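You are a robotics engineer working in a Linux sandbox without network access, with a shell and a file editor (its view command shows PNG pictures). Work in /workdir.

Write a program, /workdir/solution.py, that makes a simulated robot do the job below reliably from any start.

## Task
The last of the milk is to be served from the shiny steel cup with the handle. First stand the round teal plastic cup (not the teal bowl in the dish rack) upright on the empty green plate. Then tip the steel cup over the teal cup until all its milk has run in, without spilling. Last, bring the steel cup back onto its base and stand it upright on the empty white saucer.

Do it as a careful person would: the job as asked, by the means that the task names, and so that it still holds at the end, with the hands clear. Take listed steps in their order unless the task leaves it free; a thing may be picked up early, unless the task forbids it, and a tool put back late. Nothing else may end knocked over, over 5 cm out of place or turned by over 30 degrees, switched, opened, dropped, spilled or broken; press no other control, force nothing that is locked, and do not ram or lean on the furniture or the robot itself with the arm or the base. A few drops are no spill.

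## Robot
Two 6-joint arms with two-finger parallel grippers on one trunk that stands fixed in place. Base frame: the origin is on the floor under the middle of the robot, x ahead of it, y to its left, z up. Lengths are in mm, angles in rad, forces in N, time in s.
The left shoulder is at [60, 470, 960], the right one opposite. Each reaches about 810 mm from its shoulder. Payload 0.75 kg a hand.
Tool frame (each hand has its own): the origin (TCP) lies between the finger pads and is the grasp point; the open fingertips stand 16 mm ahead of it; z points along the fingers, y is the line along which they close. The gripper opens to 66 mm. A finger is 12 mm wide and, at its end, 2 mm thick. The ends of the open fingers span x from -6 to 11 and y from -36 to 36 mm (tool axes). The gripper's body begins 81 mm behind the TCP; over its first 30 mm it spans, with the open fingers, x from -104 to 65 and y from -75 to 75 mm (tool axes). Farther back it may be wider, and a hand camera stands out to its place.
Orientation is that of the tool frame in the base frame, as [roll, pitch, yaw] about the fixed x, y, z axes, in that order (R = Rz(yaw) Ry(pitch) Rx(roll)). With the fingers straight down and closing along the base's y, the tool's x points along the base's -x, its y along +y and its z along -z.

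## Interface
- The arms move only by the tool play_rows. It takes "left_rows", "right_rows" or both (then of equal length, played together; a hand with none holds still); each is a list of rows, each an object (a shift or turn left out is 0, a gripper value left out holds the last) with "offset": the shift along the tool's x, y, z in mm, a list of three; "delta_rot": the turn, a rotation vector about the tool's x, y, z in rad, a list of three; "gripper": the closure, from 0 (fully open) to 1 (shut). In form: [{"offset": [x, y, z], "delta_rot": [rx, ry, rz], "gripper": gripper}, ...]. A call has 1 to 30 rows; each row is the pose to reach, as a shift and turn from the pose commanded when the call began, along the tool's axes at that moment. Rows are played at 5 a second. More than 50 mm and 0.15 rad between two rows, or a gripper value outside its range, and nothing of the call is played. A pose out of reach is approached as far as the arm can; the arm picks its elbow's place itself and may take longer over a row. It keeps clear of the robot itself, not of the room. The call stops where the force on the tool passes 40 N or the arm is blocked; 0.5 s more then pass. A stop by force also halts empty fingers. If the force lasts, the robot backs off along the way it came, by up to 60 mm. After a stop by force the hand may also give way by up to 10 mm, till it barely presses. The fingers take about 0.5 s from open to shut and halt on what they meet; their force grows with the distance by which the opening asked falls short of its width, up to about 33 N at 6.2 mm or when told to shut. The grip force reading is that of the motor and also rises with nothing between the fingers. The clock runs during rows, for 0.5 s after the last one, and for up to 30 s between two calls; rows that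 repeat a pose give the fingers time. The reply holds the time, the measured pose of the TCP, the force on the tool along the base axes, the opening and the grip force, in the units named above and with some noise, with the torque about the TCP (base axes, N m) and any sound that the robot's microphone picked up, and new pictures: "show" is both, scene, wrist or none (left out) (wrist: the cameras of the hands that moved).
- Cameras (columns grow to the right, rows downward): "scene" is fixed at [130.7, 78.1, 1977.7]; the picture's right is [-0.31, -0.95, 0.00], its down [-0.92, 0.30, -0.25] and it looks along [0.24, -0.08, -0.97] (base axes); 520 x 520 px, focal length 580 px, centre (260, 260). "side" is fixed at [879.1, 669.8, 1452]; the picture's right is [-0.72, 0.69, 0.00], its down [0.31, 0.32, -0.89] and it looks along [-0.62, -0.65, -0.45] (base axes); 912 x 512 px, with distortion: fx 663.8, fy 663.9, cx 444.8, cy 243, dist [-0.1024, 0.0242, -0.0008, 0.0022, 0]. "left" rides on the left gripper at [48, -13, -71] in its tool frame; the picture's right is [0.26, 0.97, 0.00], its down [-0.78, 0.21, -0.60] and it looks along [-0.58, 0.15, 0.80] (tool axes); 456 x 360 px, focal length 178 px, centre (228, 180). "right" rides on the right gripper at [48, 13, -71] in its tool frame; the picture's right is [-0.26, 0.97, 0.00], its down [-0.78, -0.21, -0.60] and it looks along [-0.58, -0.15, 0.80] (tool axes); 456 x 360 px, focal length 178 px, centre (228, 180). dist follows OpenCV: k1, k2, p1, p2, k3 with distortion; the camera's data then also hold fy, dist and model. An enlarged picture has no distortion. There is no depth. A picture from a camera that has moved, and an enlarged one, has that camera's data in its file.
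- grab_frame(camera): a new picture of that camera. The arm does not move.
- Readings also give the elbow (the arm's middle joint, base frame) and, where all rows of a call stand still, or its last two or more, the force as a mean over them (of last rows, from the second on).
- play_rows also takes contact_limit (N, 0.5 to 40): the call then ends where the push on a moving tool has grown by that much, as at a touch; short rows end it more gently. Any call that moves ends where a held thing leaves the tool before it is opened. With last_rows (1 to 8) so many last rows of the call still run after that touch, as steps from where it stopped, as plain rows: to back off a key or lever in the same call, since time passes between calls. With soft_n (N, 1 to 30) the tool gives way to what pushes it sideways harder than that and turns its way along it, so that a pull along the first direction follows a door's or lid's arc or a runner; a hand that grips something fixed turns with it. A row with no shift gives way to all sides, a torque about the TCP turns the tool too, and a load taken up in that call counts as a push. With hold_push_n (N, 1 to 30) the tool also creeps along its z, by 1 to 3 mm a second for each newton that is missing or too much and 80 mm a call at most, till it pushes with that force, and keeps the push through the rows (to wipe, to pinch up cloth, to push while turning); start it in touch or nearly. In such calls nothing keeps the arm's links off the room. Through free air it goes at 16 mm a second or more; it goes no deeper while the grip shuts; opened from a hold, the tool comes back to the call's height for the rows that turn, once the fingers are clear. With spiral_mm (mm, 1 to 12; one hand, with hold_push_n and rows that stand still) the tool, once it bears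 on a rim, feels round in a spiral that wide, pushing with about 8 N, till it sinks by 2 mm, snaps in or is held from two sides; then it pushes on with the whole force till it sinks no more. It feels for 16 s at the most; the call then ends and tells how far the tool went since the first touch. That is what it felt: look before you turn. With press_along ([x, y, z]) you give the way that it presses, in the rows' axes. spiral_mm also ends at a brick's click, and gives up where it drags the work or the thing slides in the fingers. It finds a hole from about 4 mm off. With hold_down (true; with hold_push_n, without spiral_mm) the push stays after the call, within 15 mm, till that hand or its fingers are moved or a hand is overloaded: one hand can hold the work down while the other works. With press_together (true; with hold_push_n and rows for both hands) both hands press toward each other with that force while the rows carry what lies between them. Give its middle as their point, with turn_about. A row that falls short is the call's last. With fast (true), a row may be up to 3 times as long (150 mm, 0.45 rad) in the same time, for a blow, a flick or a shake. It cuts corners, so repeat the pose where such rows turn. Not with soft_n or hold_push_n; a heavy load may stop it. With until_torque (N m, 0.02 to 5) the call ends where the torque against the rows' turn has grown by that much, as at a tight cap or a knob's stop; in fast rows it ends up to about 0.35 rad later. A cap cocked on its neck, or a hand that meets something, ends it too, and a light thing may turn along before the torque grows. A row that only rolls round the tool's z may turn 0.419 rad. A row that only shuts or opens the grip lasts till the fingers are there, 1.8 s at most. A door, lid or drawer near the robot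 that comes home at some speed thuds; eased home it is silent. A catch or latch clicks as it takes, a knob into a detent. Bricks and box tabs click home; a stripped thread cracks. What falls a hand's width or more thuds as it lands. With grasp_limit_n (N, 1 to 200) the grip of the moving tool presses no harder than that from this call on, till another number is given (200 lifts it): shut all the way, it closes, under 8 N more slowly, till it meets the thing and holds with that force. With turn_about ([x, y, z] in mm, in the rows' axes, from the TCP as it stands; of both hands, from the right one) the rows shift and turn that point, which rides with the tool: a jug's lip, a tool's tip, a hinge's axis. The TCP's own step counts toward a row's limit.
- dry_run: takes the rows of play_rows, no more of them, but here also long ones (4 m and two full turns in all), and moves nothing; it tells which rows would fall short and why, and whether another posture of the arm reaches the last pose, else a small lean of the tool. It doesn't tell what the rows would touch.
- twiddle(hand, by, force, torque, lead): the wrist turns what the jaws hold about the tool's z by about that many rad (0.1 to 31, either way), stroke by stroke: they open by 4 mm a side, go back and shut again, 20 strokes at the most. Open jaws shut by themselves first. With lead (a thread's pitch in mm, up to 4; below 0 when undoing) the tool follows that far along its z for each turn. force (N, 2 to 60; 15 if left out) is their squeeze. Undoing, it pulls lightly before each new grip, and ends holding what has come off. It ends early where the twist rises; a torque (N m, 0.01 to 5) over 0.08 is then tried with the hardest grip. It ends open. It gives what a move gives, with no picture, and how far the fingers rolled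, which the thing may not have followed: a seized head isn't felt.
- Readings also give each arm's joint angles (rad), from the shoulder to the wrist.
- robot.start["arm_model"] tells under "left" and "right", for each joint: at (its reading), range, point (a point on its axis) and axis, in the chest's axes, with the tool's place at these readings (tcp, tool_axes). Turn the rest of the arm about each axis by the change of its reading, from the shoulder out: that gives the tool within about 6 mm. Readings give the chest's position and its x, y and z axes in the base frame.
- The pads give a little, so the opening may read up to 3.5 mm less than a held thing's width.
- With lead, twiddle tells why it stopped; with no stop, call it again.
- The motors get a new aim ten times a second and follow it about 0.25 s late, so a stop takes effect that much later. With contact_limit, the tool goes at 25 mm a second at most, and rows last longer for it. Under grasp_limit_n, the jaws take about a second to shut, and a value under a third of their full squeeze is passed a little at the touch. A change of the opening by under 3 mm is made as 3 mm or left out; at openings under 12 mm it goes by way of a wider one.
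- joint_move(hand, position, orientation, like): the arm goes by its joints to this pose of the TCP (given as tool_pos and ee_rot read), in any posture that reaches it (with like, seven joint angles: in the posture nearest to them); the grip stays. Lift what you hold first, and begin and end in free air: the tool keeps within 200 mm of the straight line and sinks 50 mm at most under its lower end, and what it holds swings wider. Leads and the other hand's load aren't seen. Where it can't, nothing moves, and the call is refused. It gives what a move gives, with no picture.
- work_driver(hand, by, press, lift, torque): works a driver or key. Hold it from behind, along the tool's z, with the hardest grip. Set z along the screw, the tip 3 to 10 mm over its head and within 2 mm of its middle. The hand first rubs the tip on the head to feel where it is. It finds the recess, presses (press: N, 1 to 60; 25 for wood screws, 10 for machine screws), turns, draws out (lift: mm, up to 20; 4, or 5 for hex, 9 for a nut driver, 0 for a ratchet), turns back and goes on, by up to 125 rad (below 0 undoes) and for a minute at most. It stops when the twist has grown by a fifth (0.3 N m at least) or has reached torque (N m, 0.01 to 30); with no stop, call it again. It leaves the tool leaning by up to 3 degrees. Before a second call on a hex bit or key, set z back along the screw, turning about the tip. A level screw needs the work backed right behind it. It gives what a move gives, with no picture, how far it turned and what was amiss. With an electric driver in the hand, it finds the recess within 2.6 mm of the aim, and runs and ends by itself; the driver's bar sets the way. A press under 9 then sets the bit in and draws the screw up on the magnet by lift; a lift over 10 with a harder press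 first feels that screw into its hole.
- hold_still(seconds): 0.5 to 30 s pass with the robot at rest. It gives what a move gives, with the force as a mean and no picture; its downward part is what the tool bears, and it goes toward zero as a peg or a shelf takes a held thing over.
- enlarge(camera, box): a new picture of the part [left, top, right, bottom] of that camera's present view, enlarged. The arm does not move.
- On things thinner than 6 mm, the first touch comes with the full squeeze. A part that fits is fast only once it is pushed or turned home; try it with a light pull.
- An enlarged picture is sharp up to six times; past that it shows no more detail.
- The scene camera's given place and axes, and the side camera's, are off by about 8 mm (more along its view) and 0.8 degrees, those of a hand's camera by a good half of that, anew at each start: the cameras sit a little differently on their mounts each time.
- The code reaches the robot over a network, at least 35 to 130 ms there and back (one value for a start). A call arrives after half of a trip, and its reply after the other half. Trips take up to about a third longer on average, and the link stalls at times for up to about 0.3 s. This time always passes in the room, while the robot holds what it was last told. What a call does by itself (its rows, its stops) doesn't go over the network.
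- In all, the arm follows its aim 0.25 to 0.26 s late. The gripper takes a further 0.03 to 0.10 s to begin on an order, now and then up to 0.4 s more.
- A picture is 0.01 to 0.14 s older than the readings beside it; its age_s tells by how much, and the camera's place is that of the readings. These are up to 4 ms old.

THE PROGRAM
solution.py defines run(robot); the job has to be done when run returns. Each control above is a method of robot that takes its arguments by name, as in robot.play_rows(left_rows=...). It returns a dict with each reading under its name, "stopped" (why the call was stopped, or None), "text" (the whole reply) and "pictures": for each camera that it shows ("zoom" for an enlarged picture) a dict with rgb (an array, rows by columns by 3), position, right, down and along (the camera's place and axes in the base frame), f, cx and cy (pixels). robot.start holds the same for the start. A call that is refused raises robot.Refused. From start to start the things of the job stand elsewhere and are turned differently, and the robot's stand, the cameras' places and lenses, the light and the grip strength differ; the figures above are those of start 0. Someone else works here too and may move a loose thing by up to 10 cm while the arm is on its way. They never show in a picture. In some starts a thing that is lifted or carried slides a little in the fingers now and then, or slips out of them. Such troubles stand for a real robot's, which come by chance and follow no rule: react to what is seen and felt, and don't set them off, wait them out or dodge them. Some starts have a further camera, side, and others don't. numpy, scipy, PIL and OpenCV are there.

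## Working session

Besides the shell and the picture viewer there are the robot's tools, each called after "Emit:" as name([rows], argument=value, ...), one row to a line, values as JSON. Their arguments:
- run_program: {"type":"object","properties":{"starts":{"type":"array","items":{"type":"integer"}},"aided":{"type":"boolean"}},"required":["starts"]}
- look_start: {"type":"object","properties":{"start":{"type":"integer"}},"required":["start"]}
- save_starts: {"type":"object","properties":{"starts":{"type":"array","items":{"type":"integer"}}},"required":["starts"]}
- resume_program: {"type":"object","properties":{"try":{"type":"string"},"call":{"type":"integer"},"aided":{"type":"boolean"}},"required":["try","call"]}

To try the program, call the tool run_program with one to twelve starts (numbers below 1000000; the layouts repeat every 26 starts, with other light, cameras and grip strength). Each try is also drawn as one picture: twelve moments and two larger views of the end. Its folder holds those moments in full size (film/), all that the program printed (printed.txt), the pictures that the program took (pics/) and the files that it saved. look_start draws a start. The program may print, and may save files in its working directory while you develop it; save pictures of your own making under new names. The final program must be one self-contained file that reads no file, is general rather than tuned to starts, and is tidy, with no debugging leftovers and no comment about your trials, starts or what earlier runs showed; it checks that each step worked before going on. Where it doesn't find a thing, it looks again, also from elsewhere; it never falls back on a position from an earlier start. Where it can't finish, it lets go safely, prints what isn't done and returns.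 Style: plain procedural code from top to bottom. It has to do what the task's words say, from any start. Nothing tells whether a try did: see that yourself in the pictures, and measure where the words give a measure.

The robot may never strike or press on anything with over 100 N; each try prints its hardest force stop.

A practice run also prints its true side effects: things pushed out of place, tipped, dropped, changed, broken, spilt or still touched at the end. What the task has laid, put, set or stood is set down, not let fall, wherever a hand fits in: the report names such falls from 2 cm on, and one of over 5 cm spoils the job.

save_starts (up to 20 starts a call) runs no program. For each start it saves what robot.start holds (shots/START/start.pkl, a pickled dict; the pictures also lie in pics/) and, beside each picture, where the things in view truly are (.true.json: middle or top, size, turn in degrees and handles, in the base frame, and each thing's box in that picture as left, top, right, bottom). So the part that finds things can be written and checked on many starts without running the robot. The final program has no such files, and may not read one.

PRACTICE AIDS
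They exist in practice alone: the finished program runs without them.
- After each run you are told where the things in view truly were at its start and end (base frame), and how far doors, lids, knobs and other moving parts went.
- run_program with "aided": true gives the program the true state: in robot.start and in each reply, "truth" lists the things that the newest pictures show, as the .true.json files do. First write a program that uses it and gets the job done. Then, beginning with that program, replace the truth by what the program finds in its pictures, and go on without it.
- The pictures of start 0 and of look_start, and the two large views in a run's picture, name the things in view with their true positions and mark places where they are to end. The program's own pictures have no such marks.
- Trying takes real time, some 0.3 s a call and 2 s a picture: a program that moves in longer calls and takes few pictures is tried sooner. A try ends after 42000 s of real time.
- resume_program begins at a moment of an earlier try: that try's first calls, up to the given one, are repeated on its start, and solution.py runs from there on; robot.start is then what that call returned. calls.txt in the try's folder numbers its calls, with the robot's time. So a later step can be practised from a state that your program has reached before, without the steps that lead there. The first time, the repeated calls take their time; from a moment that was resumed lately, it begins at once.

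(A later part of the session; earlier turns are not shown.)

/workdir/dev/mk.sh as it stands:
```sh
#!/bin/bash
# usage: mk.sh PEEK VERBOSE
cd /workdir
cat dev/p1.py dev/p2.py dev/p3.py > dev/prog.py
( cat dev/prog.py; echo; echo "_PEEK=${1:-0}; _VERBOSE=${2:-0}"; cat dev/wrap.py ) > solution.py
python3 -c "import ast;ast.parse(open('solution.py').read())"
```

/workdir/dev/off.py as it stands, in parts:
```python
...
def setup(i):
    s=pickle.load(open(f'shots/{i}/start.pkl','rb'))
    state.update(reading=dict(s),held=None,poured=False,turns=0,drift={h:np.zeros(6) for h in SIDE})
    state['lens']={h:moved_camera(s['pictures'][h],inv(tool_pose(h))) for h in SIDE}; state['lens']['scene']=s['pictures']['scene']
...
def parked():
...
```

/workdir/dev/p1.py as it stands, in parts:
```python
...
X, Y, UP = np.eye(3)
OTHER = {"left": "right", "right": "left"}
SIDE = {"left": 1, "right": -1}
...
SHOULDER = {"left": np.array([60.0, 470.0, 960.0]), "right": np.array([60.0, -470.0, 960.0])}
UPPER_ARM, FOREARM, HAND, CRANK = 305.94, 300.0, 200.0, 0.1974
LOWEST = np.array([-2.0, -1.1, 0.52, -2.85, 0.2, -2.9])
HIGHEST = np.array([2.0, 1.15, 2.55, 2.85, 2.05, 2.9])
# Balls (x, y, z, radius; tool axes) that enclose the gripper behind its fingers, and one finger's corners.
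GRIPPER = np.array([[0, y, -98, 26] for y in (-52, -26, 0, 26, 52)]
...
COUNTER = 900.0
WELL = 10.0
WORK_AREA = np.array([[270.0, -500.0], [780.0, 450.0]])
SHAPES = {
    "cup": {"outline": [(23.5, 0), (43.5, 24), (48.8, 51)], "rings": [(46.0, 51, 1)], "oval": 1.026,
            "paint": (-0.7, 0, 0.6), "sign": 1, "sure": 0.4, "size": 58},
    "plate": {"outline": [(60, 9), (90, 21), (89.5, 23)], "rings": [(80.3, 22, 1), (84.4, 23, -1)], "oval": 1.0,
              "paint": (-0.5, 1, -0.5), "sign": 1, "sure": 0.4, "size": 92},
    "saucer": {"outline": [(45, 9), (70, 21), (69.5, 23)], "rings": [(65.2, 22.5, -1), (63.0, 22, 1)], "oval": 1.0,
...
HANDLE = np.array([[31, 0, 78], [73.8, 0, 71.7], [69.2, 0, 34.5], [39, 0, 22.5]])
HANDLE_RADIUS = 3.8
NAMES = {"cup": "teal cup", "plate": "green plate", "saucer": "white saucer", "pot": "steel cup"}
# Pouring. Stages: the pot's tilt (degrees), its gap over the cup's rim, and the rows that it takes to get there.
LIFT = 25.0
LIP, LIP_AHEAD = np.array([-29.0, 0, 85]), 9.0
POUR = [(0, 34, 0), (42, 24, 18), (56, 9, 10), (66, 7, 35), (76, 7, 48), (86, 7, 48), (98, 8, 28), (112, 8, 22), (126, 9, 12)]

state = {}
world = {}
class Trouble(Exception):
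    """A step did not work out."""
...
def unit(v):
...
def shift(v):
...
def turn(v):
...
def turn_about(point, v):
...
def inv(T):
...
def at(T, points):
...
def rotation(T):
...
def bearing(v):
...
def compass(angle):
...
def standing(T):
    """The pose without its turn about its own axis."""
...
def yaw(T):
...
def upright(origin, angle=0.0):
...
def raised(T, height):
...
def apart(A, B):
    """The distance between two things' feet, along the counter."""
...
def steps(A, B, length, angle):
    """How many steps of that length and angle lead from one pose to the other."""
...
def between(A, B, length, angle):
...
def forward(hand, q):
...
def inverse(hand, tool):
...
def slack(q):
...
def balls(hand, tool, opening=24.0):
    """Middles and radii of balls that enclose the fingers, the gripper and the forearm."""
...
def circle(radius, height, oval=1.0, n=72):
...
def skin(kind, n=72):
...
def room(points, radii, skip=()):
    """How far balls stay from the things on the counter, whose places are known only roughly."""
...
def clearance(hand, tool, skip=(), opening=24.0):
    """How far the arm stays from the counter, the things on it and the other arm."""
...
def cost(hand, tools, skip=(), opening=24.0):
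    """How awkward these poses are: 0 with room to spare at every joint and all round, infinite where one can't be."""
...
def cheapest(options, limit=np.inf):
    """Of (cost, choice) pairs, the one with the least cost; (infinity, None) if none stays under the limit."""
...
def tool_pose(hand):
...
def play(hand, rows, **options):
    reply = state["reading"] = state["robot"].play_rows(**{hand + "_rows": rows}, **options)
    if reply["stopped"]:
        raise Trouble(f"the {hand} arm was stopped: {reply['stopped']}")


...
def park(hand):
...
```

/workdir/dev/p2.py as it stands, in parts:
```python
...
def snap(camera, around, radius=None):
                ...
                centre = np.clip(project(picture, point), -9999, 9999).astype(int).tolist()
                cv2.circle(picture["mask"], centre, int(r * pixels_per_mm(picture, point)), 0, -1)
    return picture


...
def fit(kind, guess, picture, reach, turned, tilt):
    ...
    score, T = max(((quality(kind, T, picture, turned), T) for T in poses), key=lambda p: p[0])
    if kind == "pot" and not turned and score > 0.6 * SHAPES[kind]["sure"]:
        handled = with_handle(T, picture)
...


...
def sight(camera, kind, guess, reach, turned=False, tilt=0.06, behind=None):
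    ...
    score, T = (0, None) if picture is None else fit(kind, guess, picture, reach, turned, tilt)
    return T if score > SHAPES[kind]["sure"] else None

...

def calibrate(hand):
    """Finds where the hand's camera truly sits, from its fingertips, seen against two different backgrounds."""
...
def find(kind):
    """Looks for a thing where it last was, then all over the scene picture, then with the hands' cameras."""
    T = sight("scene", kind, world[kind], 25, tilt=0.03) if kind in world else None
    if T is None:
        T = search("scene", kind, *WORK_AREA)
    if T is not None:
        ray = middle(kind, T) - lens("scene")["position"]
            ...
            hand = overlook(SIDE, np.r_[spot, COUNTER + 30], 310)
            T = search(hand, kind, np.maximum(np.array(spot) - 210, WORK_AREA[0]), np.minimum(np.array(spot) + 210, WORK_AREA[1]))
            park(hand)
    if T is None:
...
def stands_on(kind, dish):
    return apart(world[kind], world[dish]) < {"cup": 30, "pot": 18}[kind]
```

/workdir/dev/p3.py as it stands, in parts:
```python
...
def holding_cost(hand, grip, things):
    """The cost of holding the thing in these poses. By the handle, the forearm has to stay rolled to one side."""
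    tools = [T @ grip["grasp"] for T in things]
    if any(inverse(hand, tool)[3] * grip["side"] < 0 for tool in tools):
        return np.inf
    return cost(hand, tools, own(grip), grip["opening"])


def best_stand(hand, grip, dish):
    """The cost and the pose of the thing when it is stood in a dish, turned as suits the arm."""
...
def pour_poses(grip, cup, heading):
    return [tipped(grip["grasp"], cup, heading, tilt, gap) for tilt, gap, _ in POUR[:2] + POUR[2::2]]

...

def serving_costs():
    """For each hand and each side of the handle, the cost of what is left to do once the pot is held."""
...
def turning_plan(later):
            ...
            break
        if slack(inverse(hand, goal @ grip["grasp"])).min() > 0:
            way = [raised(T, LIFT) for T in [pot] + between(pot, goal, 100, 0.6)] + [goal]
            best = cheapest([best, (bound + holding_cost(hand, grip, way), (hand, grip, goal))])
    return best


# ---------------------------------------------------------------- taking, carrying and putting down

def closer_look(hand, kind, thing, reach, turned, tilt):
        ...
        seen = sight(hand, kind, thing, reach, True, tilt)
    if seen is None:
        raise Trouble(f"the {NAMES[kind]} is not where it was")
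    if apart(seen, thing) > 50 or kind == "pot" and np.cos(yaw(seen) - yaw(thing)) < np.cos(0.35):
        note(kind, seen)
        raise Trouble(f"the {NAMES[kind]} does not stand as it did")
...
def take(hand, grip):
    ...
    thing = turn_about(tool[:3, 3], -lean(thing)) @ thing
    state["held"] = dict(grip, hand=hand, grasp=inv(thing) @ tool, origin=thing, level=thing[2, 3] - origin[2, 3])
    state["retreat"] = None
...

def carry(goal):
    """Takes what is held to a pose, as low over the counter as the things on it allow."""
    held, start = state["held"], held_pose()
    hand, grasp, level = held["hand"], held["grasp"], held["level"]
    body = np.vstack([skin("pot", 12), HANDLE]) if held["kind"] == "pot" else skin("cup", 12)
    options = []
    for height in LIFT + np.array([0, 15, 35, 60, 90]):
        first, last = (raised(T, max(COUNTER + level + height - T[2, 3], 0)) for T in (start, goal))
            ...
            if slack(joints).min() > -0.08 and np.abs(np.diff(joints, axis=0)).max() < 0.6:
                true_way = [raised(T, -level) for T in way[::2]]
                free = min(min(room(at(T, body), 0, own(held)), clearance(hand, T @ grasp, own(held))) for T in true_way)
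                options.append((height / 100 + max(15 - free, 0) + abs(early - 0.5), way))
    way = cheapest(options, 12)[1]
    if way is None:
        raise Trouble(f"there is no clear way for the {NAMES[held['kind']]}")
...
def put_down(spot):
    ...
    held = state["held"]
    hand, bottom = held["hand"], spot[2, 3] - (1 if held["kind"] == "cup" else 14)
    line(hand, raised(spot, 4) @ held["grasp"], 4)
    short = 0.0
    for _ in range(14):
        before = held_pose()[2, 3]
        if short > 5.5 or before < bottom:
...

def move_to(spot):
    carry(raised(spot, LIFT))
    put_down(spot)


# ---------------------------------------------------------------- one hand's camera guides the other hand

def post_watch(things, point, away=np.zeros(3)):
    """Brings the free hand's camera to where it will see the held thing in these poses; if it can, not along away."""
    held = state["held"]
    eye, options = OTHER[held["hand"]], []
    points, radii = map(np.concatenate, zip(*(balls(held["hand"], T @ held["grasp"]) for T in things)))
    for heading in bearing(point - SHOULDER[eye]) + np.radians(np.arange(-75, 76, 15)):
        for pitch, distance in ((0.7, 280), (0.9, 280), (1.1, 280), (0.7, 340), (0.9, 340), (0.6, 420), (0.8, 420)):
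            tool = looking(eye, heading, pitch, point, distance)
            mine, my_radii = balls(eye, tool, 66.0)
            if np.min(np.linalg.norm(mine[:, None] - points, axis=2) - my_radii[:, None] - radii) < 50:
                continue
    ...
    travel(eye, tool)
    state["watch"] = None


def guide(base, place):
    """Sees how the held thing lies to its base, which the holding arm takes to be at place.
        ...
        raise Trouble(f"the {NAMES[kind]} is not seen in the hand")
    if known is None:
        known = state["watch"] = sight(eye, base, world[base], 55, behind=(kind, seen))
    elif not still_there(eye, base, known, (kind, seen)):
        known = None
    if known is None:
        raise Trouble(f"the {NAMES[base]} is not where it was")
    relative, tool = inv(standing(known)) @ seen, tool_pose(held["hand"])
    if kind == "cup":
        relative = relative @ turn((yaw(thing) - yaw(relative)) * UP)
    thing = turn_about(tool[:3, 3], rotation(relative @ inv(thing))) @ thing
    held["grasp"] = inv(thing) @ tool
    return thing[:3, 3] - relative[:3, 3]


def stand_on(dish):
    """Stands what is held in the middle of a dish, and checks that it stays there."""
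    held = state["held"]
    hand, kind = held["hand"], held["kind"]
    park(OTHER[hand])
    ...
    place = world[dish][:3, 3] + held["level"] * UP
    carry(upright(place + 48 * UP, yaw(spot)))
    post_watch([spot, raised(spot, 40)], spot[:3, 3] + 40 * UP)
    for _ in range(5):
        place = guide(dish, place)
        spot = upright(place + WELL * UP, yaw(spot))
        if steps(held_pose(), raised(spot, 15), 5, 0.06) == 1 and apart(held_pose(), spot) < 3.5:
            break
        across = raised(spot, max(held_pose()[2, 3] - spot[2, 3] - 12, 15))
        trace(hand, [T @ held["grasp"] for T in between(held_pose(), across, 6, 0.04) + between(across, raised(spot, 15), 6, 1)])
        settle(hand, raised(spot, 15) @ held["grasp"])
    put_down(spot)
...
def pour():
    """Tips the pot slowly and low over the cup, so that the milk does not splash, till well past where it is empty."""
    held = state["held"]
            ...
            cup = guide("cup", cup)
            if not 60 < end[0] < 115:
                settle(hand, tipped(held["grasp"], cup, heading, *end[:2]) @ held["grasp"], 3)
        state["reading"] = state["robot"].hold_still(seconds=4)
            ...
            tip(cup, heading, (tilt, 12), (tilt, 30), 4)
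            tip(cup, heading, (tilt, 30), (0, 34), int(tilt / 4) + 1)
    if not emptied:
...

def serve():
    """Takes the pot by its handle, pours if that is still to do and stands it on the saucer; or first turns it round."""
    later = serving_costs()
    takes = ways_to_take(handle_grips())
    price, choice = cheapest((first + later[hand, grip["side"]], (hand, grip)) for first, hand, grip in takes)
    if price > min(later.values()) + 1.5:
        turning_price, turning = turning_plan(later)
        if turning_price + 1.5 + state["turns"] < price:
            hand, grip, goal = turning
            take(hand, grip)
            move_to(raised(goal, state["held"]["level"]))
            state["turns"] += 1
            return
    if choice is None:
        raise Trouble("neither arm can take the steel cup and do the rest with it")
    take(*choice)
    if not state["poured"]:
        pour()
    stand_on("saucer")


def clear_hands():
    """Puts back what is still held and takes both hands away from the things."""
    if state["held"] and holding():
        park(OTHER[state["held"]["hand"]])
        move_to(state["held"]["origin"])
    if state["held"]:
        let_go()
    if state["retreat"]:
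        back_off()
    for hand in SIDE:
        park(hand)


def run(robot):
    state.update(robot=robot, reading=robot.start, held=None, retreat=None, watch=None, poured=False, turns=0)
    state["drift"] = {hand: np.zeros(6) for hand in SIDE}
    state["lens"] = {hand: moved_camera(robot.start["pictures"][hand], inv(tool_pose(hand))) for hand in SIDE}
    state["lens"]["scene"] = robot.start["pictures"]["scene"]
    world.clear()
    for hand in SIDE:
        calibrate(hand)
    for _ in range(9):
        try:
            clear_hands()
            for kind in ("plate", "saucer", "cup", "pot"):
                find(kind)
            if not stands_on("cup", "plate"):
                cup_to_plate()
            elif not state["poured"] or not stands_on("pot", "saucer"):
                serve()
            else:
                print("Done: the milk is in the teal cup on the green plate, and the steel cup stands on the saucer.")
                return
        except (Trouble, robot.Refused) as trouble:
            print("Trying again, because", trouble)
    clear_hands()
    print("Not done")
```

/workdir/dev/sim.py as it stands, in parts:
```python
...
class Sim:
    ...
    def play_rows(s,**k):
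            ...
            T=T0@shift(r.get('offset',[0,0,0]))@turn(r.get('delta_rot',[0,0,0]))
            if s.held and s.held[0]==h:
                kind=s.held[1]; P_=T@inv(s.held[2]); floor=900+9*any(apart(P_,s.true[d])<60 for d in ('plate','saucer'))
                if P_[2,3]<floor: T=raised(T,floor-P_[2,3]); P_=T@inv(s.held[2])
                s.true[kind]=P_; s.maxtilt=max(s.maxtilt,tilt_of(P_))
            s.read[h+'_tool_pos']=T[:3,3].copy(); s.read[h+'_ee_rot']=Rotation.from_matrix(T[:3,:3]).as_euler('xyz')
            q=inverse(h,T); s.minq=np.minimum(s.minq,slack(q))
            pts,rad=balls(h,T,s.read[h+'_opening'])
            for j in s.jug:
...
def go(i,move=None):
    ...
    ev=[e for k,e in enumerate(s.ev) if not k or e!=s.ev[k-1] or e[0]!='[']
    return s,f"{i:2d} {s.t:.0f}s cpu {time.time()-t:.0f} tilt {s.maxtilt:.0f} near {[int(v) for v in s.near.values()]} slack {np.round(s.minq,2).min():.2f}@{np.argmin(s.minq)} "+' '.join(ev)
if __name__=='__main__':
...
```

```bash
cd /workdir; cp dev/p1.py dev/p1_c3.py; cp dev/p2.py dev/p2_c3.py; cp dev/p3.py dev/p3_c3.py; python3 - <<'E'
def sub(f,pairs):
    s=open(f).read()
    for a,b in pairs:
        assert s.count(a)==1,(f,a,s.count(a))
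        s=s.replace(a,b)
    open(f,'w').write(s)
sub('dev/p1.py',[
("LOWEST = np.array([-2.0, -1.1, 0.52, -2.85, 0.2, -2.9])\nHIGHEST = np.array([2.0, 1.15, 2.55, 2.85, 2.05, 2.9])\n",
 "LOWEST = np.array([-1.65, -1.1, 0.52, -2.85, 0.2, -2.9])\nHIGHEST = np.array([1.65, 1.15, 2.55, 2.85, 2.05, 2.9])\n"
 "# Under a load the elbow is kept bent this far: nearer to full stretch, the joints' friction reads as a collision.\nBENT = 1.05\n"),
("LIFT = 25.0\n",""),
("WELL = 10.0\n","WELL, LIFT = 10.0, 32.0\n"),
("LIP, LIP_AHEAD = np.array([-29.0, 0, 85]), 9.0\nPOUR = [(0, 34, 0), (42, 24, 18), (56, 9, 10), (66, 7, 35), (76, 7, 48), (86, 7, 48), (98, 8, 28), (112, 8, 22), (126, 9, 12)]",
 "LIP, LIP_AHEAD = np.array([-29.0, 0, 85]), 6.0\nPOUR = [(0, 38, 0), (42, 24, 18), (56, 12, 10), (66, 8, 7), (86, 7, 12), (102, 7, 10), (126, 8, 14)]"),
('''    if reply["stopped"]:
        raise''','''    if reply["stopped"]:
        state["drift"][hand] = np.array([0.0, 1, 0, 0, 0, 0])
        raise'''),
])
sub('dev/p2.py',[
("cv2.circle(picture[\"mask\"], centre, int(r * pixels_per_mm(picture, point)), 0, -1)",
 "size = (r + 18 * (camera == \"scene\")) * pixels_per_mm(picture, point)\n                cv2.circle(picture[\"mask\"], centre, int(size), 0, -1)"),
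('return T if score > SHAPES[kind]["sure"] else None','return T if score > SHAPES[kind]["sure"] * (0.8 if turned else 1) else None'),
('if kind == "pot" and not turned and score > 0.6 * SHAPES[kind]["sure"]:','if kind == "pot" and not turned and score > 0.5 * SHAPES[kind]["sure"]:'),
('''    T = sight("scene", kind, world[kind], 25, tilt=0.03) if kind in world else None
    if T is None:
        T = search("scene", kind, *WORK_AREA)
''','''    doubted = state["missed"].count(kind) % 3 == 2
    T = sight("scene", kind, world[kind], 25, tilt=0.03) if kind in world and not doubted else None
    if T is None and not doubted:
        T = search("scene", kind, *WORK_AREA)
'''),
('''            T = search(hand, kind, np.maximum(np.array(spot) - 210, WORK_AREA[0]), np.minimum(np.array(spot) + 210, WORK_AREA[1]))
''','''            T = search_round(hand, kind, np.array(spot), 210)
'''),
('''def calibrate(hand):''','''def search_round(hand, kind, spot, reach):
    return search(hand, kind, np.maximum(spot - reach, WORK_AREA[0]), np.minimum(spot + reach, WORK_AREA[1]))


def calibrate(hand):'''),
('''    return apart(world[kind], world[dish]) < {"cup": 30, "pot": 18}[kind]
''','''    return kind in world and dish in world and apart(world[kind], world[dish]) < {"cup": 30, "pot": 18}[kind]


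def milk_in_cup():
    """Whether the teal cup is white inside, as far as the scene camera sees into it."""
    picture = portrait("scene", "cup", world["cup"], 10, None)
    uv = project(picture, at(world["cup"], np.vstack([circle(r, 20) for r in (6, 12, 18)])))
    red, green, _ = sample(picture["rgb"], uv)[visible(picture, uv)].T
    return np.sum(red > 0.75 * green) >= len(red) / 3
'''),
])
sub('dev/p3.py',[
('''    tools = [T @ grip["grasp"] for T in things]
    if any(inverse(hand, tool)[3] * grip["side"] < 0 for tool in tools):
        return np.inf
    return cost(hand, tools, own(grip), grip["opening"])
''','''    tools = [T @ grip["grasp"] for T in things]
    joints = np.array([inverse(hand, tool) for tool in tools])
    spare = joints[:, 2].min() - BENT
    if spare < 0 or np.min(joints[:, 3] * grip["side"]) < 0:
        return np.inf
    return cost(hand, tools, own(grip), grip["opening"]) + max(1 - spare / 0.2, 0) ** 2
'''),
('''        if slack(inverse(hand, goal @ grip["grasp"])).min() > 0:
            way = [raised(T, LIFT) for T in [pot] + between(pot, goal, 100, 0.6)] + [goal]
            best = cheapest([best, (bound + holding_cost(hand, grip, way), (hand, grip, goal))])
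''','''        joints = inverse(hand, goal @ grip["grasp"])
        if slack(joints).min() > 0 and joints[2] > BENT:
            way = [raised(T, LIFT) @ grip["grasp"] for T in [pot] + between(pot, goal, 100, 0.6)]
            price = holding_cost(hand, grip, [raised(goal, LIFT), goal]) + cost(hand, way, own(grip), grip["opening"])
            best = cheapest([best, (bound + price, (hand, grip, goal))])
'''),
('''    if seen is None:
        raise Trouble(f"the {NAMES[kind]} is not where it was")
    if apart''','''    if seen is None:
        state["missed"].append(kind)
        raise Trouble(f"the {NAMES[kind]} is not where it was")
    if apart'''),
('''def carry(goal):
    """Takes what is held to a pose, as low over the counter as the things on it allow."""
    held, start = state["held"], held_pose()
    hand, grasp, level = held["hand"], held["grasp"], held["level"]
    body = np.vstack([skin("pot", 12), HANDLE]) if held["kind"] == "pot" else skin("cup", 12)
    options = []
''','''def headroom(thing):
    """How far the held thing and its arm would stay from all else, with the thing in this pose."""
    held = state["held"]
    thing = raised(thing, -held["level"])
    body = np.vstack([skin("pot", 12), HANDLE]) if held["kind"] == "pot" else skin("cup", 12)
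    return min(room(at(thing, body), 0, own(held)), clearance(held["hand"], thing @ held["grasp"], own(held)))


def swung(hand, shoulder, elbow):
    """The tool's pose when these two joints have turned by so much and the wrist has kept its axes as they were."""
    tool = tool_pose(hand)
    moved = forward(hand, inverse(hand, tool) + [0, shoulder, elbow, 0, 0, 0])
    return shift(at(moved, -HAND * UP) - at(tool, -HAND * UP)) @ tool


def draw_in():
    """Bends a stretched arm by turns, up with the shoulder and down with the elbow: so their frictions cancel."""
    held = state["held"]
    hand = held["hand"]
    for _ in range(30):
        if inverse(hand, tool_pose(hand))[2] > BENT + 0.05:
            return
        lower = swung(hand, 0.01, 0.09) @ inv(held["grasp"])
        if lower[2, 3] - held["level"] > COUNTER + LIFT and headroom(lower) > 15:
            trace(hand, [swung(hand, 0.01, elbow) for elbow in np.linspace(0.01, 0.09, 6)])
        else:
            trace(hand, [swung(hand, -shoulder, -0.01) for shoulder in np.linspace(0.01, 0.05, 5)])
        check_hold()
    raise Trouble(f"the {hand} arm cannot be drawn in")


def carry(goal):
    """Takes what is held to a pose, as low over the counter as the things on it allow."""
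    draw_in()
    held, start = state["held"], held_pose()
    hand, grasp, level = held["hand"], held["grasp"], held["level"]
    options = []
'''),
('''                true_way = [raised(T, -level) for T in way[::2]]
                free = min(min(room(at(T, body), 0, own(held)), clearance(hand, T @ grasp, own(held))) for T in true_way)
                options.append((height / 100 + max(15 - free, 0) + abs(early - 0.5), way))
    way = cheapest(options, 12)[1]
''','''                tight = max(22 - min(headroom(T) for T in way[::2]), 0) + 20 * max(BENT - joints[:, 2].min(), 0)
                options.append((height / 100 + tight + abs(early - 0.5), way))
    way = cheapest(options, 20)[1]
'''),
('''    hand, bottom = held["hand"], spot[2, 3] - (1 if held["kind"] == "cup" else 14)
    line(hand, raised(spot, 4) @ held["grasp"], 4)
    short = 0.0
    for _ in range(14):
''','''    hand, bottom = held["hand"], spot[2, 3] - (2 if held["kind"] == "cup" else 18)
    line(hand, raised(spot, held_pose()[2, 3] - spot[2, 3] - 11) @ held["grasp"], 4)
    short = 0.0
    for _ in range(24):
'''),
('''def move_to(spot):
    carry(raised(spot, LIFT))
    put_down(spot)
''','''def move_to(spot):
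    carry(raised(spot, LIFT))
    put_down(spot)


def put_back():
    """Stands what is held where it was taken from, or as near there as there is room and the arm reaches well."""
    held = state["held"]
    origin, options = held["origin"], []
    inward = bearing(SHOULDER[held["hand"]] - origin[:3, 3])
    for far, angle in [(0, 0)] + [(far, angle) for far in (35, 70, 110, 160) for angle in np.arange(-3, 3, 0.5)]:
        spot = upright(np.r_[origin[:2, 3], COUNTER + held["level"]] + far * compass(inward + angle), yaw(origin))
        if spot[0, 3] > 320 and headroom(spot) > 0:
            options.append((far / 50 + holding_cost(held["hand"], held, [raised(spot, LIFT - held["level"])]), spot))
    spot = cheapest(options)[1]
    move_to(origin if spot is None else spot)
'''),
('''    state["watch"] = None


def guide''','''    state["watch"] = None


def guide'''),
('''    if known is None:
        raise Trouble(f"the {NAMES[base]} is not where it was")
    relative, tool = inv(standing(known)) @ seen, tool_pose(held["hand"])
    if kind == "cup":
        relative = relative @ turn((yaw(thing) - yaw(relative)) * UP)
    thing = turn_about(tool[:3, 3], rotation(relative @ inv(thing))) @ thing
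    held["grasp"] = inv(thing) @ tool
    return thing[:3, 3] - relative[:3, 3]
''','''    if known is None:
        moved = search_round(eye, base, world[base][:2, 3], 140)
        if moved is not None:
            note(base, moved)
        raise Trouble(f"the {NAMES[base]} is not where it was")
    relative, tool = inv(standing(known)) @ seen, tool_pose(held["hand"])
    if kind == "cup":
        relative = relative @ turn((yaw(thing) - yaw(relative)) * UP)
    thing = turn_about(tool[:3, 3], rotation(relative @ inv(thing))) @ thing
    held["grasp"] = inv(thing) @ tool
    place = thing[:3, 3] - relative[:3, 3]
    # A picture tells least about the distance along its view, so that is weighed against the height the arm reads.
    ray = unit(middle(kind, seen) - lens(eye)["position"])
    miss = place[2] - world[base][2, 3] - held["level"]
    if abs(miss) > 32:
        raise Trouble(f"the {NAMES[kind]} is not seen where the hand holds it")
    return place - ray * miss * ray[2] / (ray[2] ** 2 + 0.8)
'''),
('''    carry(upright(place + 48 * UP, yaw(spot)))
    post_watch([spot, raised(spot, 40)], spot[:3, 3] + 40 * UP)
    for _ in range(5):
''','''    carry(upright(place + 52 * UP, yaw(spot)))
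    post_watch([spot, raised(spot, 40)], spot[:3, 3] + 40 * UP)
    within = 8 if kind == "cup" else 3.5
    for _ in range(5):
'''),
("if steps(held_pose(), raised(spot, 15), 5, 0.06) == 1 and apart(held_pose(), spot) < 3.5:",
 "if steps(held_pose(), raised(spot, 15), within + 2, 0.06) == 1 and apart(held_pose(), spot) < within:"),
('''        trace(hand, [T @ held["grasp"] for T in between(held_pose(), across, 6, 0.04) + between(across, raised(spot, 15), 6, 1)])
''','''        way = between(held_pose(), across, 6, 0.04) + between(across, raised(spot, 15), 6, 1)
        trace(hand, [T @ held["grasp"] for T in way])
'''),
('''for tilt, gap, _ in POUR[:2] + POUR[2::2]]''','''for tilt, gap, _ in POUR[:3] + POUR[4:]]'''),
('''    """Tips the pot slowly and low over the cup, so that the milk does not splash, till well past where it is empty."""''',
 '''    """Tips the pot low over the cup, briskly enough for a steady stream, till well past where it is empty."""'''),
("            if not 60 < end[0] < 115:\n","            if not 70 < end[0] < 115:\n"),
("tip(cup, heading, (tilt, 30), (0, 34), int(tilt / 4) + 1)","tip(cup, heading, (tilt, 30), POUR[0][:2], int(tilt / 4) + 1)"),
])
s=open('dev/p3.py').read()
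s=s[:s.index('def clear_hands():')]+'''def clear_hands():
    """Puts back what is still held and takes both hands away from the things."""
    if state["held"]:
        hand = state["held"]["hand"]
        open_to(hand, 0)
        if holding():
            park(OTHER[hand])
            put_back()
        else:
            let_go()
    if state["retreat"]:
        back_off()
    for hand in SIDE:
        park(hand)


def undone():
    checks = [(stands_on("cup", "plate"), "the teal cup does not stand on the green plate"),
              (state["poured"], "the milk is not poured"),
              (stands_on("pot", "saucer"), "the steel cup does not stand on the saucer")]
    return [words for done, words in checks if not done]


def give_up(robot):
    """Lets go as safely as can be: where it is held, if the thing can't be put back."""
    for attempt in range(4):
        try:
            if attempt > 1 and state["held"]:
                thing = held_pose()
                put_down(upright(np.r_[thing[:2, 3], COUNTER + state["held"]["level"]], yaw(thing)))
            clear_hands()
            return
        except (Trouble, robot.Refused) as trouble:
            print("The hands are not yet clear, because", trouble)


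def run(robot):
    world.clear()
    state.update(robot=robot, reading=robot.start, held=None, retreat=None, watch=None, poured=False, turns=0)
    state.update(missed=[], drift={hand: np.zeros(6) for hand in SIDE})
    state["lens"] = {hand: moved_camera(robot.start["pictures"][hand], inv(tool_pose(hand))) for hand in SIDE}
    state["lens"]["scene"] = robot.start["pictures"]["scene"]
    uncalibrated = list(SIDE)
    for _ in range(14):
        try:
            while uncalibrated:
                calibrate(uncalibrated.pop())
            clear_hands()
            for kind in ("plate", "saucer", "cup", "pot"):
                find(kind)
            if not stands_on("cup", "plate"):
                cup_to_plate()
            elif undone():
                serve()
            elif milk_in_cup():
                print("Done: the milk is in the teal cup on the green plate, and the steel cup stands on the saucer.")
                return
            else:
                print("Not done: the steel cup has been emptied, but no milk is to be seen in the teal cup.")
                return
        except (Trouble, robot.Refused) as trouble:
            print("Trying again, because", trouble)
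    give_up(robot)
    print("Not done:", "; ".join(undone()) or "the last look at the result is missing")
'''
open('dev/p3.py','w').write(s)
sub('dev/off.py',[("held=None,poured=False,turns=0,","held=None,poured=False,turns=0,missed=[],")])
sub('dev/sim.py',[("            pts,rad=balls(h,T,s.read[h+'_opening'])","            if s.held and s.held[0]==h:\n                pq=getattr(s,'pq',q); d=q-pq\n                if d[1]*d[2]<-1e-7: s.opp=min(getattr(s,'opp',999),np.degrees(q[2]))\n                s.top=max(getattr(s,'top',0),(s.true[s.held[1]][2,3]-900)*(s.maxtilt<1))\n            s.pq=q\n            pts,rad=balls(h,T,s.read[h+'_opening'])"),
("tilt {s.maxtilt:.0f} near","tilt {s.maxtilt:.0f} opp {getattr(s,'opp',0):.0f} top {getattr(s,'top',0):.0f} near")])
E
export OMP_NUM_THREADS=1; dev/mk.sh 1 1; time python3 dev/sim.py "range(26)"
```

```text
 0 174s cpu 3 tilt 126 opp 63 top 99 near [124, 40, 26] slack 0.16@4 r:cup l:pot l:potH DONE
 1 191s cpu 3 tilt 126 opp 67 top 99 near [149, 56, 28] slack 0.18@4 r:cup l:pot l:potH DONE
 2 188s cpu 3 tilt 126 opp 61 top 99 near [135, 66, 28] slack -0.01@4 r:cup l:pot r:potH DONE
 3 199s cpu 4 tilt 126 opp 66 top 99 near [79, 26] slack 0.03@4 r:cup r:pot r:potH DONE
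 4 159s cpu 2 tilt 126 opp 62 top 99 near [144, 87, 26] slack 0.00@4 r:cup r:potH DONE
 5 189s cpu 3 tilt 126 opp 63 top 99 near [112, 118, 25] slack 0.16@4 r:cup l:pot l:potH DONE
 6 150s cpu 2 tilt 126 opp 67 top 99 near [90, 29] slack 0.02@4 r:cup l:potH DONE
 7 203s cpu 4 tilt 126 opp 69 top 99 near [93, 26] slack 0.05@4 r:cup r:pot r:potH DONE
 8 204s cpu 4 tilt 126 opp 66 top 99 near [93, 28] slack 0.05@4 r:cup r:pot r:potH DONE
 9 153s cpu 2 tilt 126 opp 70 top 99 near [64, 26] slack 0.05@4 r:cup r:potH DONE
10 187s cpu 3 tilt 126 opp 68 top 99 near [94, 26] slack -0.11@4 r:cup r:potH [the right arm does not reach the white saucer] l:potH DONE
11 157s cpu 2 tilt 126 opp 61 top 99 near [141, 96, 26] slack -0.06@4 r:cup l:potH DONE
12 174s cpu 2 tilt 126 opp 66 top 99 near [174, 93, 26] slack 0.02@2 r:cup r:potH DONE
13 4s cpu 6 tilt 0 opp 0 top 0 near [464, 243] slack -0.10@4 [neither arm reaches both the teal cup and the gree] [Not done: the teal cup does not stand on the green]
14 138s cpu 2 tilt 126 opp 61 top 99 near [57, 26] slack -0.04@4 r:cup l:potH DONE
15 160s cpu 2 tilt 126 opp 69 top 99 near [101, 28] slack -0.05@4 r:cup l:potH DONE
16 192s cpu 3 tilt 126 opp 68 top 99 near [132, 26] slack 0.05@4 r:cup r:pot r:potH DONE
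17 153s cpu 2 tilt 126 opp 65 top 99 near [177, 98, 26] slack 0.00@4 r:cup r:potH DONE
18 152s cpu 2 tilt 126 opp 56 top 99 near [81, 26] slack -0.11@4 r:cup l:potH DONE
19 277s cpu 4 tilt 126 opp 29 top 99 near [52, 26] slack -0.05@4 r:cup r:potH [the right arm does not reach the white saucer] r:pot l:potH DONE
20 228s cpu 4 tilt 126 opp 63 top 99 near [86, 26] slack -0.03@4 r:cup l:pot l:pot r:potH DONE
21 575s cpu 6 tilt 126 opp 61 top 99 near [73, 26] slack -0.00@4 r:cup r:pot r:potH [the right arm does not reach the white saucer] r:potH [the right arm does not reach the white saucer] r:potH [the right arm does not reach the white saucer] r:potH [the right arm does not reach the white saucer] r:potH [the right arm does not reach the white saucer] r:potH [the right arm does not reach the white saucer] r:potH [the right arm does not reach the white saucer] r:potH [the right arm does not reach the white saucer] r:potH [the right arm does not reach the white saucer] r:potH [the right arm does not reach the white saucer] r:potH [the right arm does not reach the white saucer] r:potH [the right arm does not reach the white saucer] [Not done: the steel cup does not stand on the sauc]
22 203s cpu 3 tilt 126 opp 63 top 99 near [86, 91, 28] slack 0.05@4 r:cup l:pot r:potH DONE
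23 197s cpu 2 tilt 126 opp 64 top 99 near [109, 68, 26] slack 0.19@4 r:cup r:potH [the right arm does not reach the white saucer] l:potH DONE
24 188s cpu 3 tilt 126 opp 61 top 99 near [110, 63, 29] slack 0.00@4 r:cup l:pot l:potH DONE
25 255s cpu 4 tilt 126 opp 49 top 99 near [66, 28] slack -0.05@4 r:cup r:potH [the right arm does not reach the white saucer] l:pot l:potH DONE
real	1m21.509s
user	1m20.324s
sys	0m0.151s
```

```bash
cd /workdir; cat > dev/t22.py <<'E'
from off import *
import prog
for i in range(26):
    s,th=setup(i); parked(); state['poured']=False
    out=f"{i:2d} plate {world['plate'][:2,3].round()} saucer {world['saucer'][:2,3].round()} pot {world['pot'][:2,3].round()}"
    world['cup']=upright(world['plate'][:3,3]+10*UP)
    for hand in SIDE:
        for side in (1,-1):
            g=handle_grip(side); r=[]
            for f in (lambda: best_pour(hand,g)[0], lambda: best_stand(hand,g,'saucer')[0]):
                best='--'
                for B in np.arange(1.3,0.5,-0.05):
                    prog.BENT=B
                    if f()<np.inf: best=f'{np.degrees(B):.0f}'; break
                r.append(best)
            out+=f" | {hand[0]}{side:+d} "+'/'.join(r)
    print(out)
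E
export OMP_NUM_THREADS=1; python3 dev/t22.py
```

```text
 0 plate [345. -33.] saucer [391. 285.] pot [550. 131.] | l+1 74/74 | l-1 74/74 | r+1 74/-- | r-1 74/--
 1 plate [372. -92.] saucer [377. 281.] pot [566.  72.] | l+1 72/74 | l-1 72/74 | r+1 74/-- | r-1 74/--
 2 plate [ 434. -158.] saucer [335. 157.] pot [566.  80.] | l+1 --/74 | l-1 --/74 | r+1 74/74 | r-1 74/74
 3 plate [ 353. -323.] saucer [410.  61.] pot [ 615. -173.] | l+1 --/74 | l-1 --/74 | r+1 74/74 | r-1 74/74
 4 plate [ 378. -281.] saucer [417. 153.] pot [585. -29.] | l+1 --/74 | l-1 --/74 | r+1 74/60 | r-1 74/60
 5 plate [400.  17.] saucer [449. 277.] pot [651. 115.] | l+1 74/74 | l-1 74/74 | r+1 74/-- | r-1 74/--
 6 plate [348. -22.] saucer [322. 193.] pot [519. 174.] | l+1 74/74 | l-1 74/74 | r+1 74/63 | r-1 74/63
 7 plate [ 364. -283.] saucer [349.  81.] pot [ 589. -163.] | l+1 --/74 | l-1 --/74 | r+1 74/74 | r-1 74/74
 8 plate [ 364. -290.] saucer [406.  96.] pot [ 613. -132.] | l+1 --/74 | l-1 --/74 | r+1 74/74 | r-1 74/74
 9 plate [ 343. -263.] saucer [329.  49.] pot [ 615. -203.] | l+1 --/74 | l-1 --/74 | r+1 74/74 | r-1 74/74
10 plate [ 356. -194.] saucer [320. 210.] pot [469.  23.] | l+1 --/74 | l-1 --/74 | r+1 74/57 | r-1 74/57
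11 plate [347. -73.] saucer [349. 195.] pot [625.  29.] | l+1 74/74 | l-1 74/74 | r+1 74/57 | r-1 74/57
12 plate [354. -82.] saucer [307. 143.] pot [496. 109.] | l+1 74/74 | l-1 74/74 | r+1 74/74 | r-1 74/74
13 plate [413.  23.] saucer [422. 232.] pot [658. 184.] | l+1 74/74 | l-1 74/74 | r+1 74/-- | r-1 74/--
14 plate [351. -10.] saucer [341. 324.] pot [539.  66.] | l+1 74/74 | l-1 74/74 | r+1 74/-- | r-1 74/--
15 plate [343. -60.] saucer [323. 237.] pot [551. 118.] | l+1 74/74 | l-1 74/74 | r+1 74/43 | r-1 74/43
16 plate [ 365. -331.] saucer [337.  54.] pot [ 606. -136.] | l+1 --/74 | l-1 --/74 | r+1 74/74 | r-1 74/74
17 plate [ 346. -210.] saucer [320. 173.] pot [610. -15.] | l+1 --/74 | l-1 --/74 | r+1 74/69 | r-1 74/72
18 plate [371. -68.] saucer [368. 294.] pot [621. 142.] | l+1 74/74 | l-1 74/74 | r+1 74/-- | r-1 74/--
19 plate [ 347. -233.] saucer [382. 184.] pot [570.  44.] | l+1 --/74 | l-1 --/74 | r+1 74/57 | r-1 74/57
20 plate [ 345. -194.] saucer [329. 118.] pot [546.  45.] | l+1 32/74 | l-1 32/74 | r+1 74/74 | r-1 74/74
21 plate [ 344. -278.] saucer [327. 196.] pot [545. -63.] | l+1 --/74 | l-1 --/74 | r+1 74/60 | r-1 74/60
22 plate [ 440. -105.] saucer [327. 133.] pot [586. 109.] | l+1 54/74 | l-1 54/74 | r+1 74/74 | r-1 74/74
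23 plate [ 398. -133.] saucer [356. 215.] pot [605.  43.] | l+1 52/74 | l-1 52/74 | r+1 74/46 | r-1 74/46
24 plate [386. -52.] saucer [315. 226.] pot [568. 184.] | l+1 74/74 | l-1 74/74 | r+1 74/49 | r-1 74/49
25 plate [ 371. -252.] saucer [366. 210.] pot [531.  45.] | l+1 --/74 | l-1 --/74 | r+1 74/49 | r-1 74/46
```

```bash
cd /workdir; cat > dev/sub.py <<'E'
def sub(f,pairs):
    s=open(f).read()
    for a,b in pairs:
        assert s.count(a)==1,(f,a,s.count(a))
        s=s.replace(a,b)
    open(f,'w').write(s)
def swap(f,start,end,new):
    s=open(f).read(); i=s.index(start); j=s.index(end,i) if end else len(s)
    open(f,'w').write(s[:i]+new+s[j:])
E
PYTHONPATH=$PYTHONPATH:dev python3 - <<'E'
from sub import *
sub('dev/p1.py',[
("# Under a load the elbow is kept bent this far: nearer to full stretch, the joints' friction reads as a collision.\nBENT = 1.05\n",
 "# Under the pot's weight the elbow stays bent this far: nearer to full stretch, friction reads as a collision.\nBENT = 0.97\n"),
])
sub('dev/p3.py',[
('''    spare = joints[:, 2].min() - BENT
    if spare < 0 or np.min(joints[:, 3] * grip["side"]) < 0:
        return np.inf
    return cost(hand, tools, own(grip), grip["opening"]) + max(1 - spare / 0.2, 0) ** 2
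''','''    spare = joints[:, 2].min() - BENT + 0.3 * (grip["kind"] == "cup")
    if spare < 0 or np.min(joints[:, 3] * grip["side"]) < 0:
        return np.inf
    return cost(hand, tools, own(grip), grip["opening"]) + 1.5 * max(1 - spare / 0.25, 0) ** 2
'''),
('''        if inverse(hand, tool_pose(hand))[2] > BENT + 0.05:
''','''        if held["kind"] == "cup" or inverse(hand, tool_pose(hand))[2] > BENT + 0.12:
'''),
('''                tight = max(22 - min(headroom(T) for T in way[::2]), 0) + 20 * max(BENT - joints[:, 2].min(), 0)
                options.append((height / 100 + tight + abs(early - 0.5), way))
''','''                tight = max(22 - min(headroom(T) for T in way[::2]), 0)
                stretch = 20 * max(BENT - joints[:, 2].min(), 0) * (held["kind"] == "pot")
                options.append((height / 100 + tight + stretch + abs(early - 0.5), way))
'''),
])
swap('dev/p3.py','def serving_costs():','# ---------------------------------------------------------------- taking','''def serving_cost(hand, grip):
    """The cost of what is left to do once the pot is held by its handle. The other hand can take over after pouring."""
    stand = best_stand(hand, grip, "saucer")[0]
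    return stand if state["poured"] else best_pour(hand, grip)[0] + min(stand, 6)


def serving_costs():
    return {(hand, side): serving_cost(hand, handle_grip(side)) for hand in SIDE for side in (1, -1)}


def free_places(kind):
    """Poses near where the thing stood in which it would touch nothing, each with a cost for how much they differ."""
    thing, plate, saucer = world[kind], world["plate"][:3, 3], world["saucer"][:3, 3]
    here, skip = np.r_[thing[:2, 3], COUNTER], own({"kind": kind})
    ways = [bearing(aim - here) for aim in (plate, saucer, (plate + saucer) / 2, np.array([500, 0, COUNTER]))]
    for place in [here] + [here + far * compass(way) for way in ways for far in (45, 90, 140, 220)]:
        if place[0] > 330 and room(place[None], 50, skip) > 8:
            for swing in np.radians(np.arange(-168, 170, 12)):
                goal = upright(place, yaw(thing) + swing)
                if kind == "cup" or room(at(goal, HANDLE), HANDLE_RADIUS, skip) > 8:
                    yield 0.15 * swing ** 2 + apart(goal, thing) / 400, goal


def better_places():
    """Free poses for the pot, each with the cost of going on from there."""
    later, options = serving_costs(), []
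    for change, goal in free_places("pot"):
        prices = []
        for (hand, side), rest in later.items():
            half_way = 8 - 3 * np.cos(yaw(goal) - bearing(goal[:3, 3] - SHOULDER[hand]) - 2.25 * side)
            prices.append(min(rest, 30) + min(taking_cost(hand, handle_grip(side), goal), half_way))
        options.append((change + min(prices), goal))
    return options


def moving_plan(takes, goals, start):
    """Of these ways to take a thing and these goals, the cheapest pair that works: cost, and hand, grip and goal."""
    plans = [(first + rest, hand, grip, goal) for first, hand, grip in takes for rest, goal in goals]
    best = (np.inf, None)
    for bound, hand, grip, goal in sorted(plans, key=lambda plan: plan[0]):
        if bound >= best[0]:
            break
        price = holding_cost(hand, grip, [goal, raised(goal, LIFT)])
        if bound + price < best[0]:
            way = [raised(T, LIFT) @ grip["grasp"] for T in between(start, goal, 100, 0.6)]
            best = cheapest([best, (bound + price + cost(hand, way, own(grip), grip["opening"]), (hand, grip, goal))])
    return best


''')
swap('dev/p3.py','def move_to(spot):','# ---------------------------------------------------------------- one hand','''def move_to(goal):
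    spot = raised(goal, state["held"]["level"])
    carry(raised(spot, LIFT))
    put_down(spot)


def put_back():
    """Stands what is held near where it was taken from, so that the job can go on from there."""
    held = state["held"]
    kind = held["kind"]
    goals = better_places() if kind == "pot" else list(free_places(kind))
    plan = moving_plan([(0, held["hand"], held)], goals, raised(held_pose(), -held["level"]))[1]
    move_to(world[kind] if plan is None else plan[2])


''')
swap('dev/p3.py','def serve():','def clear_hands','''def serve():
    """Takes the pot by its handle, pours if that is still to do and stands it on the saucer; or first turns it."""
    takes = ways_to_take(handle_grips())
    price, choice = cheapest((first + serving_cost(hand, grip), (hand, grip)) for first, hand, grip in takes)
    if price > min(serving_costs().values()) + 1.5:
        takes = ways_to_take(rim_grips("pot") + handle_grips())[:80]
        turning_price, turning = moving_plan(takes, better_places(), world["pot"])
        if turning_price + 1.5 + state["turns"] < price:
            hand, grip, goal = turning
            take(hand, grip)
            move_to(goal)
            state["turns"] += 1
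            return
    if choice is None:
        raise Trouble("neither arm can take the steel cup and do the rest with it")
    take(*choice)
    if not state["poured"]:
        pour()
    stand_on("saucer")


''')
sub('dev/p3.py',[('grasp=inv(thing) @ tool, origin=thing, level','grasp=inv(thing) @ tool, level')])
E
export OMP_NUM_THREADS=1; dev/mk.sh 1 1; time python3 dev/sim.py "range(26)" | cut -c1-250
```

```text
 0 181s cpu 3 tilt 126 opp 66 top 99 near [99, 52, 26] slack 0.16@4 r:cup l:pot l:potH DONE
 1 180s cpu 3 tilt 126 opp 46 top 99 near [149, 56, 28] slack 0.18@4 r:cup l:pot l:potH DONE
 2 194s cpu 3 tilt 126 opp 46 top 99 near [148, 66, 28] slack -0.03@4 r:cup l:pot r:potH DONE
 3 191s cpu 3 tilt 126 opp 46 top 99 near [79, 26] slack 0.03@4 r:cup r:pot r:potH DONE
 4 148s cpu 2 tilt 126 opp 63 top 99 near [144, 87, 26] slack 0.00@4 r:cup r:potH DONE
 5 184s cpu 3 tilt 126 opp 54 top 99 near [112, 54, 26] slack 0.16@4 r:cup l:pot l:potH DONE
 6 135s cpu 2 tilt 126 opp 38 top 99 near [90, 29] slack 0.02@4 r:cup l:potH DONE
 7 191s cpu 4 tilt 126 opp 50 top 99 near [93, 26] slack 0.05@4 r:cup r:pot r:potH DONE
 8 195s cpu 4 tilt 126 opp 57 top 99 near [93, 28] slack 0.05@4 r:cup r:pot r:potH DONE
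 9 145s cpu 2 tilt 126 opp 52 top 99 near [64, 26] slack 0.05@4 r:cup r:potH DONE
10 181s cpu 4 tilt 126 opp 52 top 99 near [94, 26] slack -0.11@4 r:cup l:potH r:potH DONE
11 157s cpu 2 tilt 126 opp 56 top 99 near [141, 96, 26] slack -0.06@4 r:cup l:potH DONE
12 162s cpu 2 tilt 126 opp 44 top 99 near [174, 82, 26] slack 0.02@2 r:cup r:potH DONE
13 215s cpu 4 tilt 126 opp 53 top 99 near [68, 26] slack -0.10@4 r:cup l:pot l:pot l:potH DONE
14 138s cpu 2 tilt 126 opp 61 top 99 near [57, 26] slack -0.04@4 r:cup l:potH DONE
15 145s cpu 2 tilt 126 opp 39 top 99 near [101, 28] slack -0.05@4 r:cup l:potH DONE
16 189s cpu 4 tilt 126 opp 52 top 99 near [132, 26] slack 0.05@4 r:cup r:pot r:potH DONE
17 145s cpu 2 tilt 126 opp 48 top 99 near [177, 98, 26] slack 0.00@4 r:cup r:potH DONE
18 152s cpu 2 tilt 126 opp 56 top 99 near [81, 26] slack -0.11@4 r:cup l:potH DONE
19 205s cpu 4 tilt 126 opp 47 top 99 near [52, 26] slack -0.05@4 r:cup r:potH r:potH DONE
20 228s cpu 5 tilt 126 opp 63 top 99 near [86, 26] slack -0.03@4 r:cup l:pot l:pot r:potH DONE
21 196s cpu 4 tilt 126 opp 61 top 99 near [58, 26] slack -0.00@4 r:cup r:pot r:potH DONE
22 205s cpu 3 tilt 126 opp 38 top 99 near [136, 101, 28] slack 0.05@4 r:cup l:pot r:potH DONE
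23 142s cpu 2 tilt 126 opp 57 top 99 near [166, 68, 26] slack 0.19@4 r:cup r:potH DONE
24 172s cpu 3 tilt 126 opp 40 top 99 near [100, 66, 29] slack 0.00@4 r:cup l:pot l:potH DONE
25 194s cpu 3 tilt 126 opp 49 top 99 near [71, 28] slack -0.05@4 r:cup r:potH [the right arm does not reach the white saucer] l:potH DONE
real	1m21.411s
user	1m20.911s
sys	0m0.091s
```

```bash
cd /workdir; ls; ls dev; wc -l dev/p1.py dev/p2.py dev/p3.py; cat dev/mk.sh; ls runs | tail -5
```

```text
dev
pics
runs
shots
solution.py
start0
view
dbg.py
drops.py
e1.py
e2.py
e3.py
e4.py
e5.py
e6.py
e7.py
e8.py
exp.py
kin.py
lay.py
mk.sh
mkpour.py
mot.py
off.py
p1.py
p1_c3.py
p2.py
p2_c3.py
p3.py
p3_c3.py
pours.py
prog.py
reach.py
sheet.py
show.py
sides.py
sim.py
sub.py
t1.py
t10.py
t11.py
t12.py
t13.py
t14.py
t15.py
t16.py
t17.py
t18.py
t19.py
t2.py
t20.py
t21.py
t22.py
t3.py
t4.py
t4m.py
t5.py
vis.py
wrap.py
wraptest.py
  327 dev/p1.py
  381 dev/p2.py
  537 dev/p3.py
 1245 total
#!/bin/bash
# usage: mk.sh PEEK VERBOSE
cd /workdir
cat dev/p1.py dev/p2.py dev/p3.py > dev/prog.py
( cat dev/prog.py; echo; echo "_PEEK=${1:-0}; _VERBOSE=${2:-0}"; cat dev/wrap.py ) > solution.py
python3 -c "import ast;ast.parse(open('solution.py').read())"
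019_start3
020_start18
021_start18
022_start18
023_start18
```

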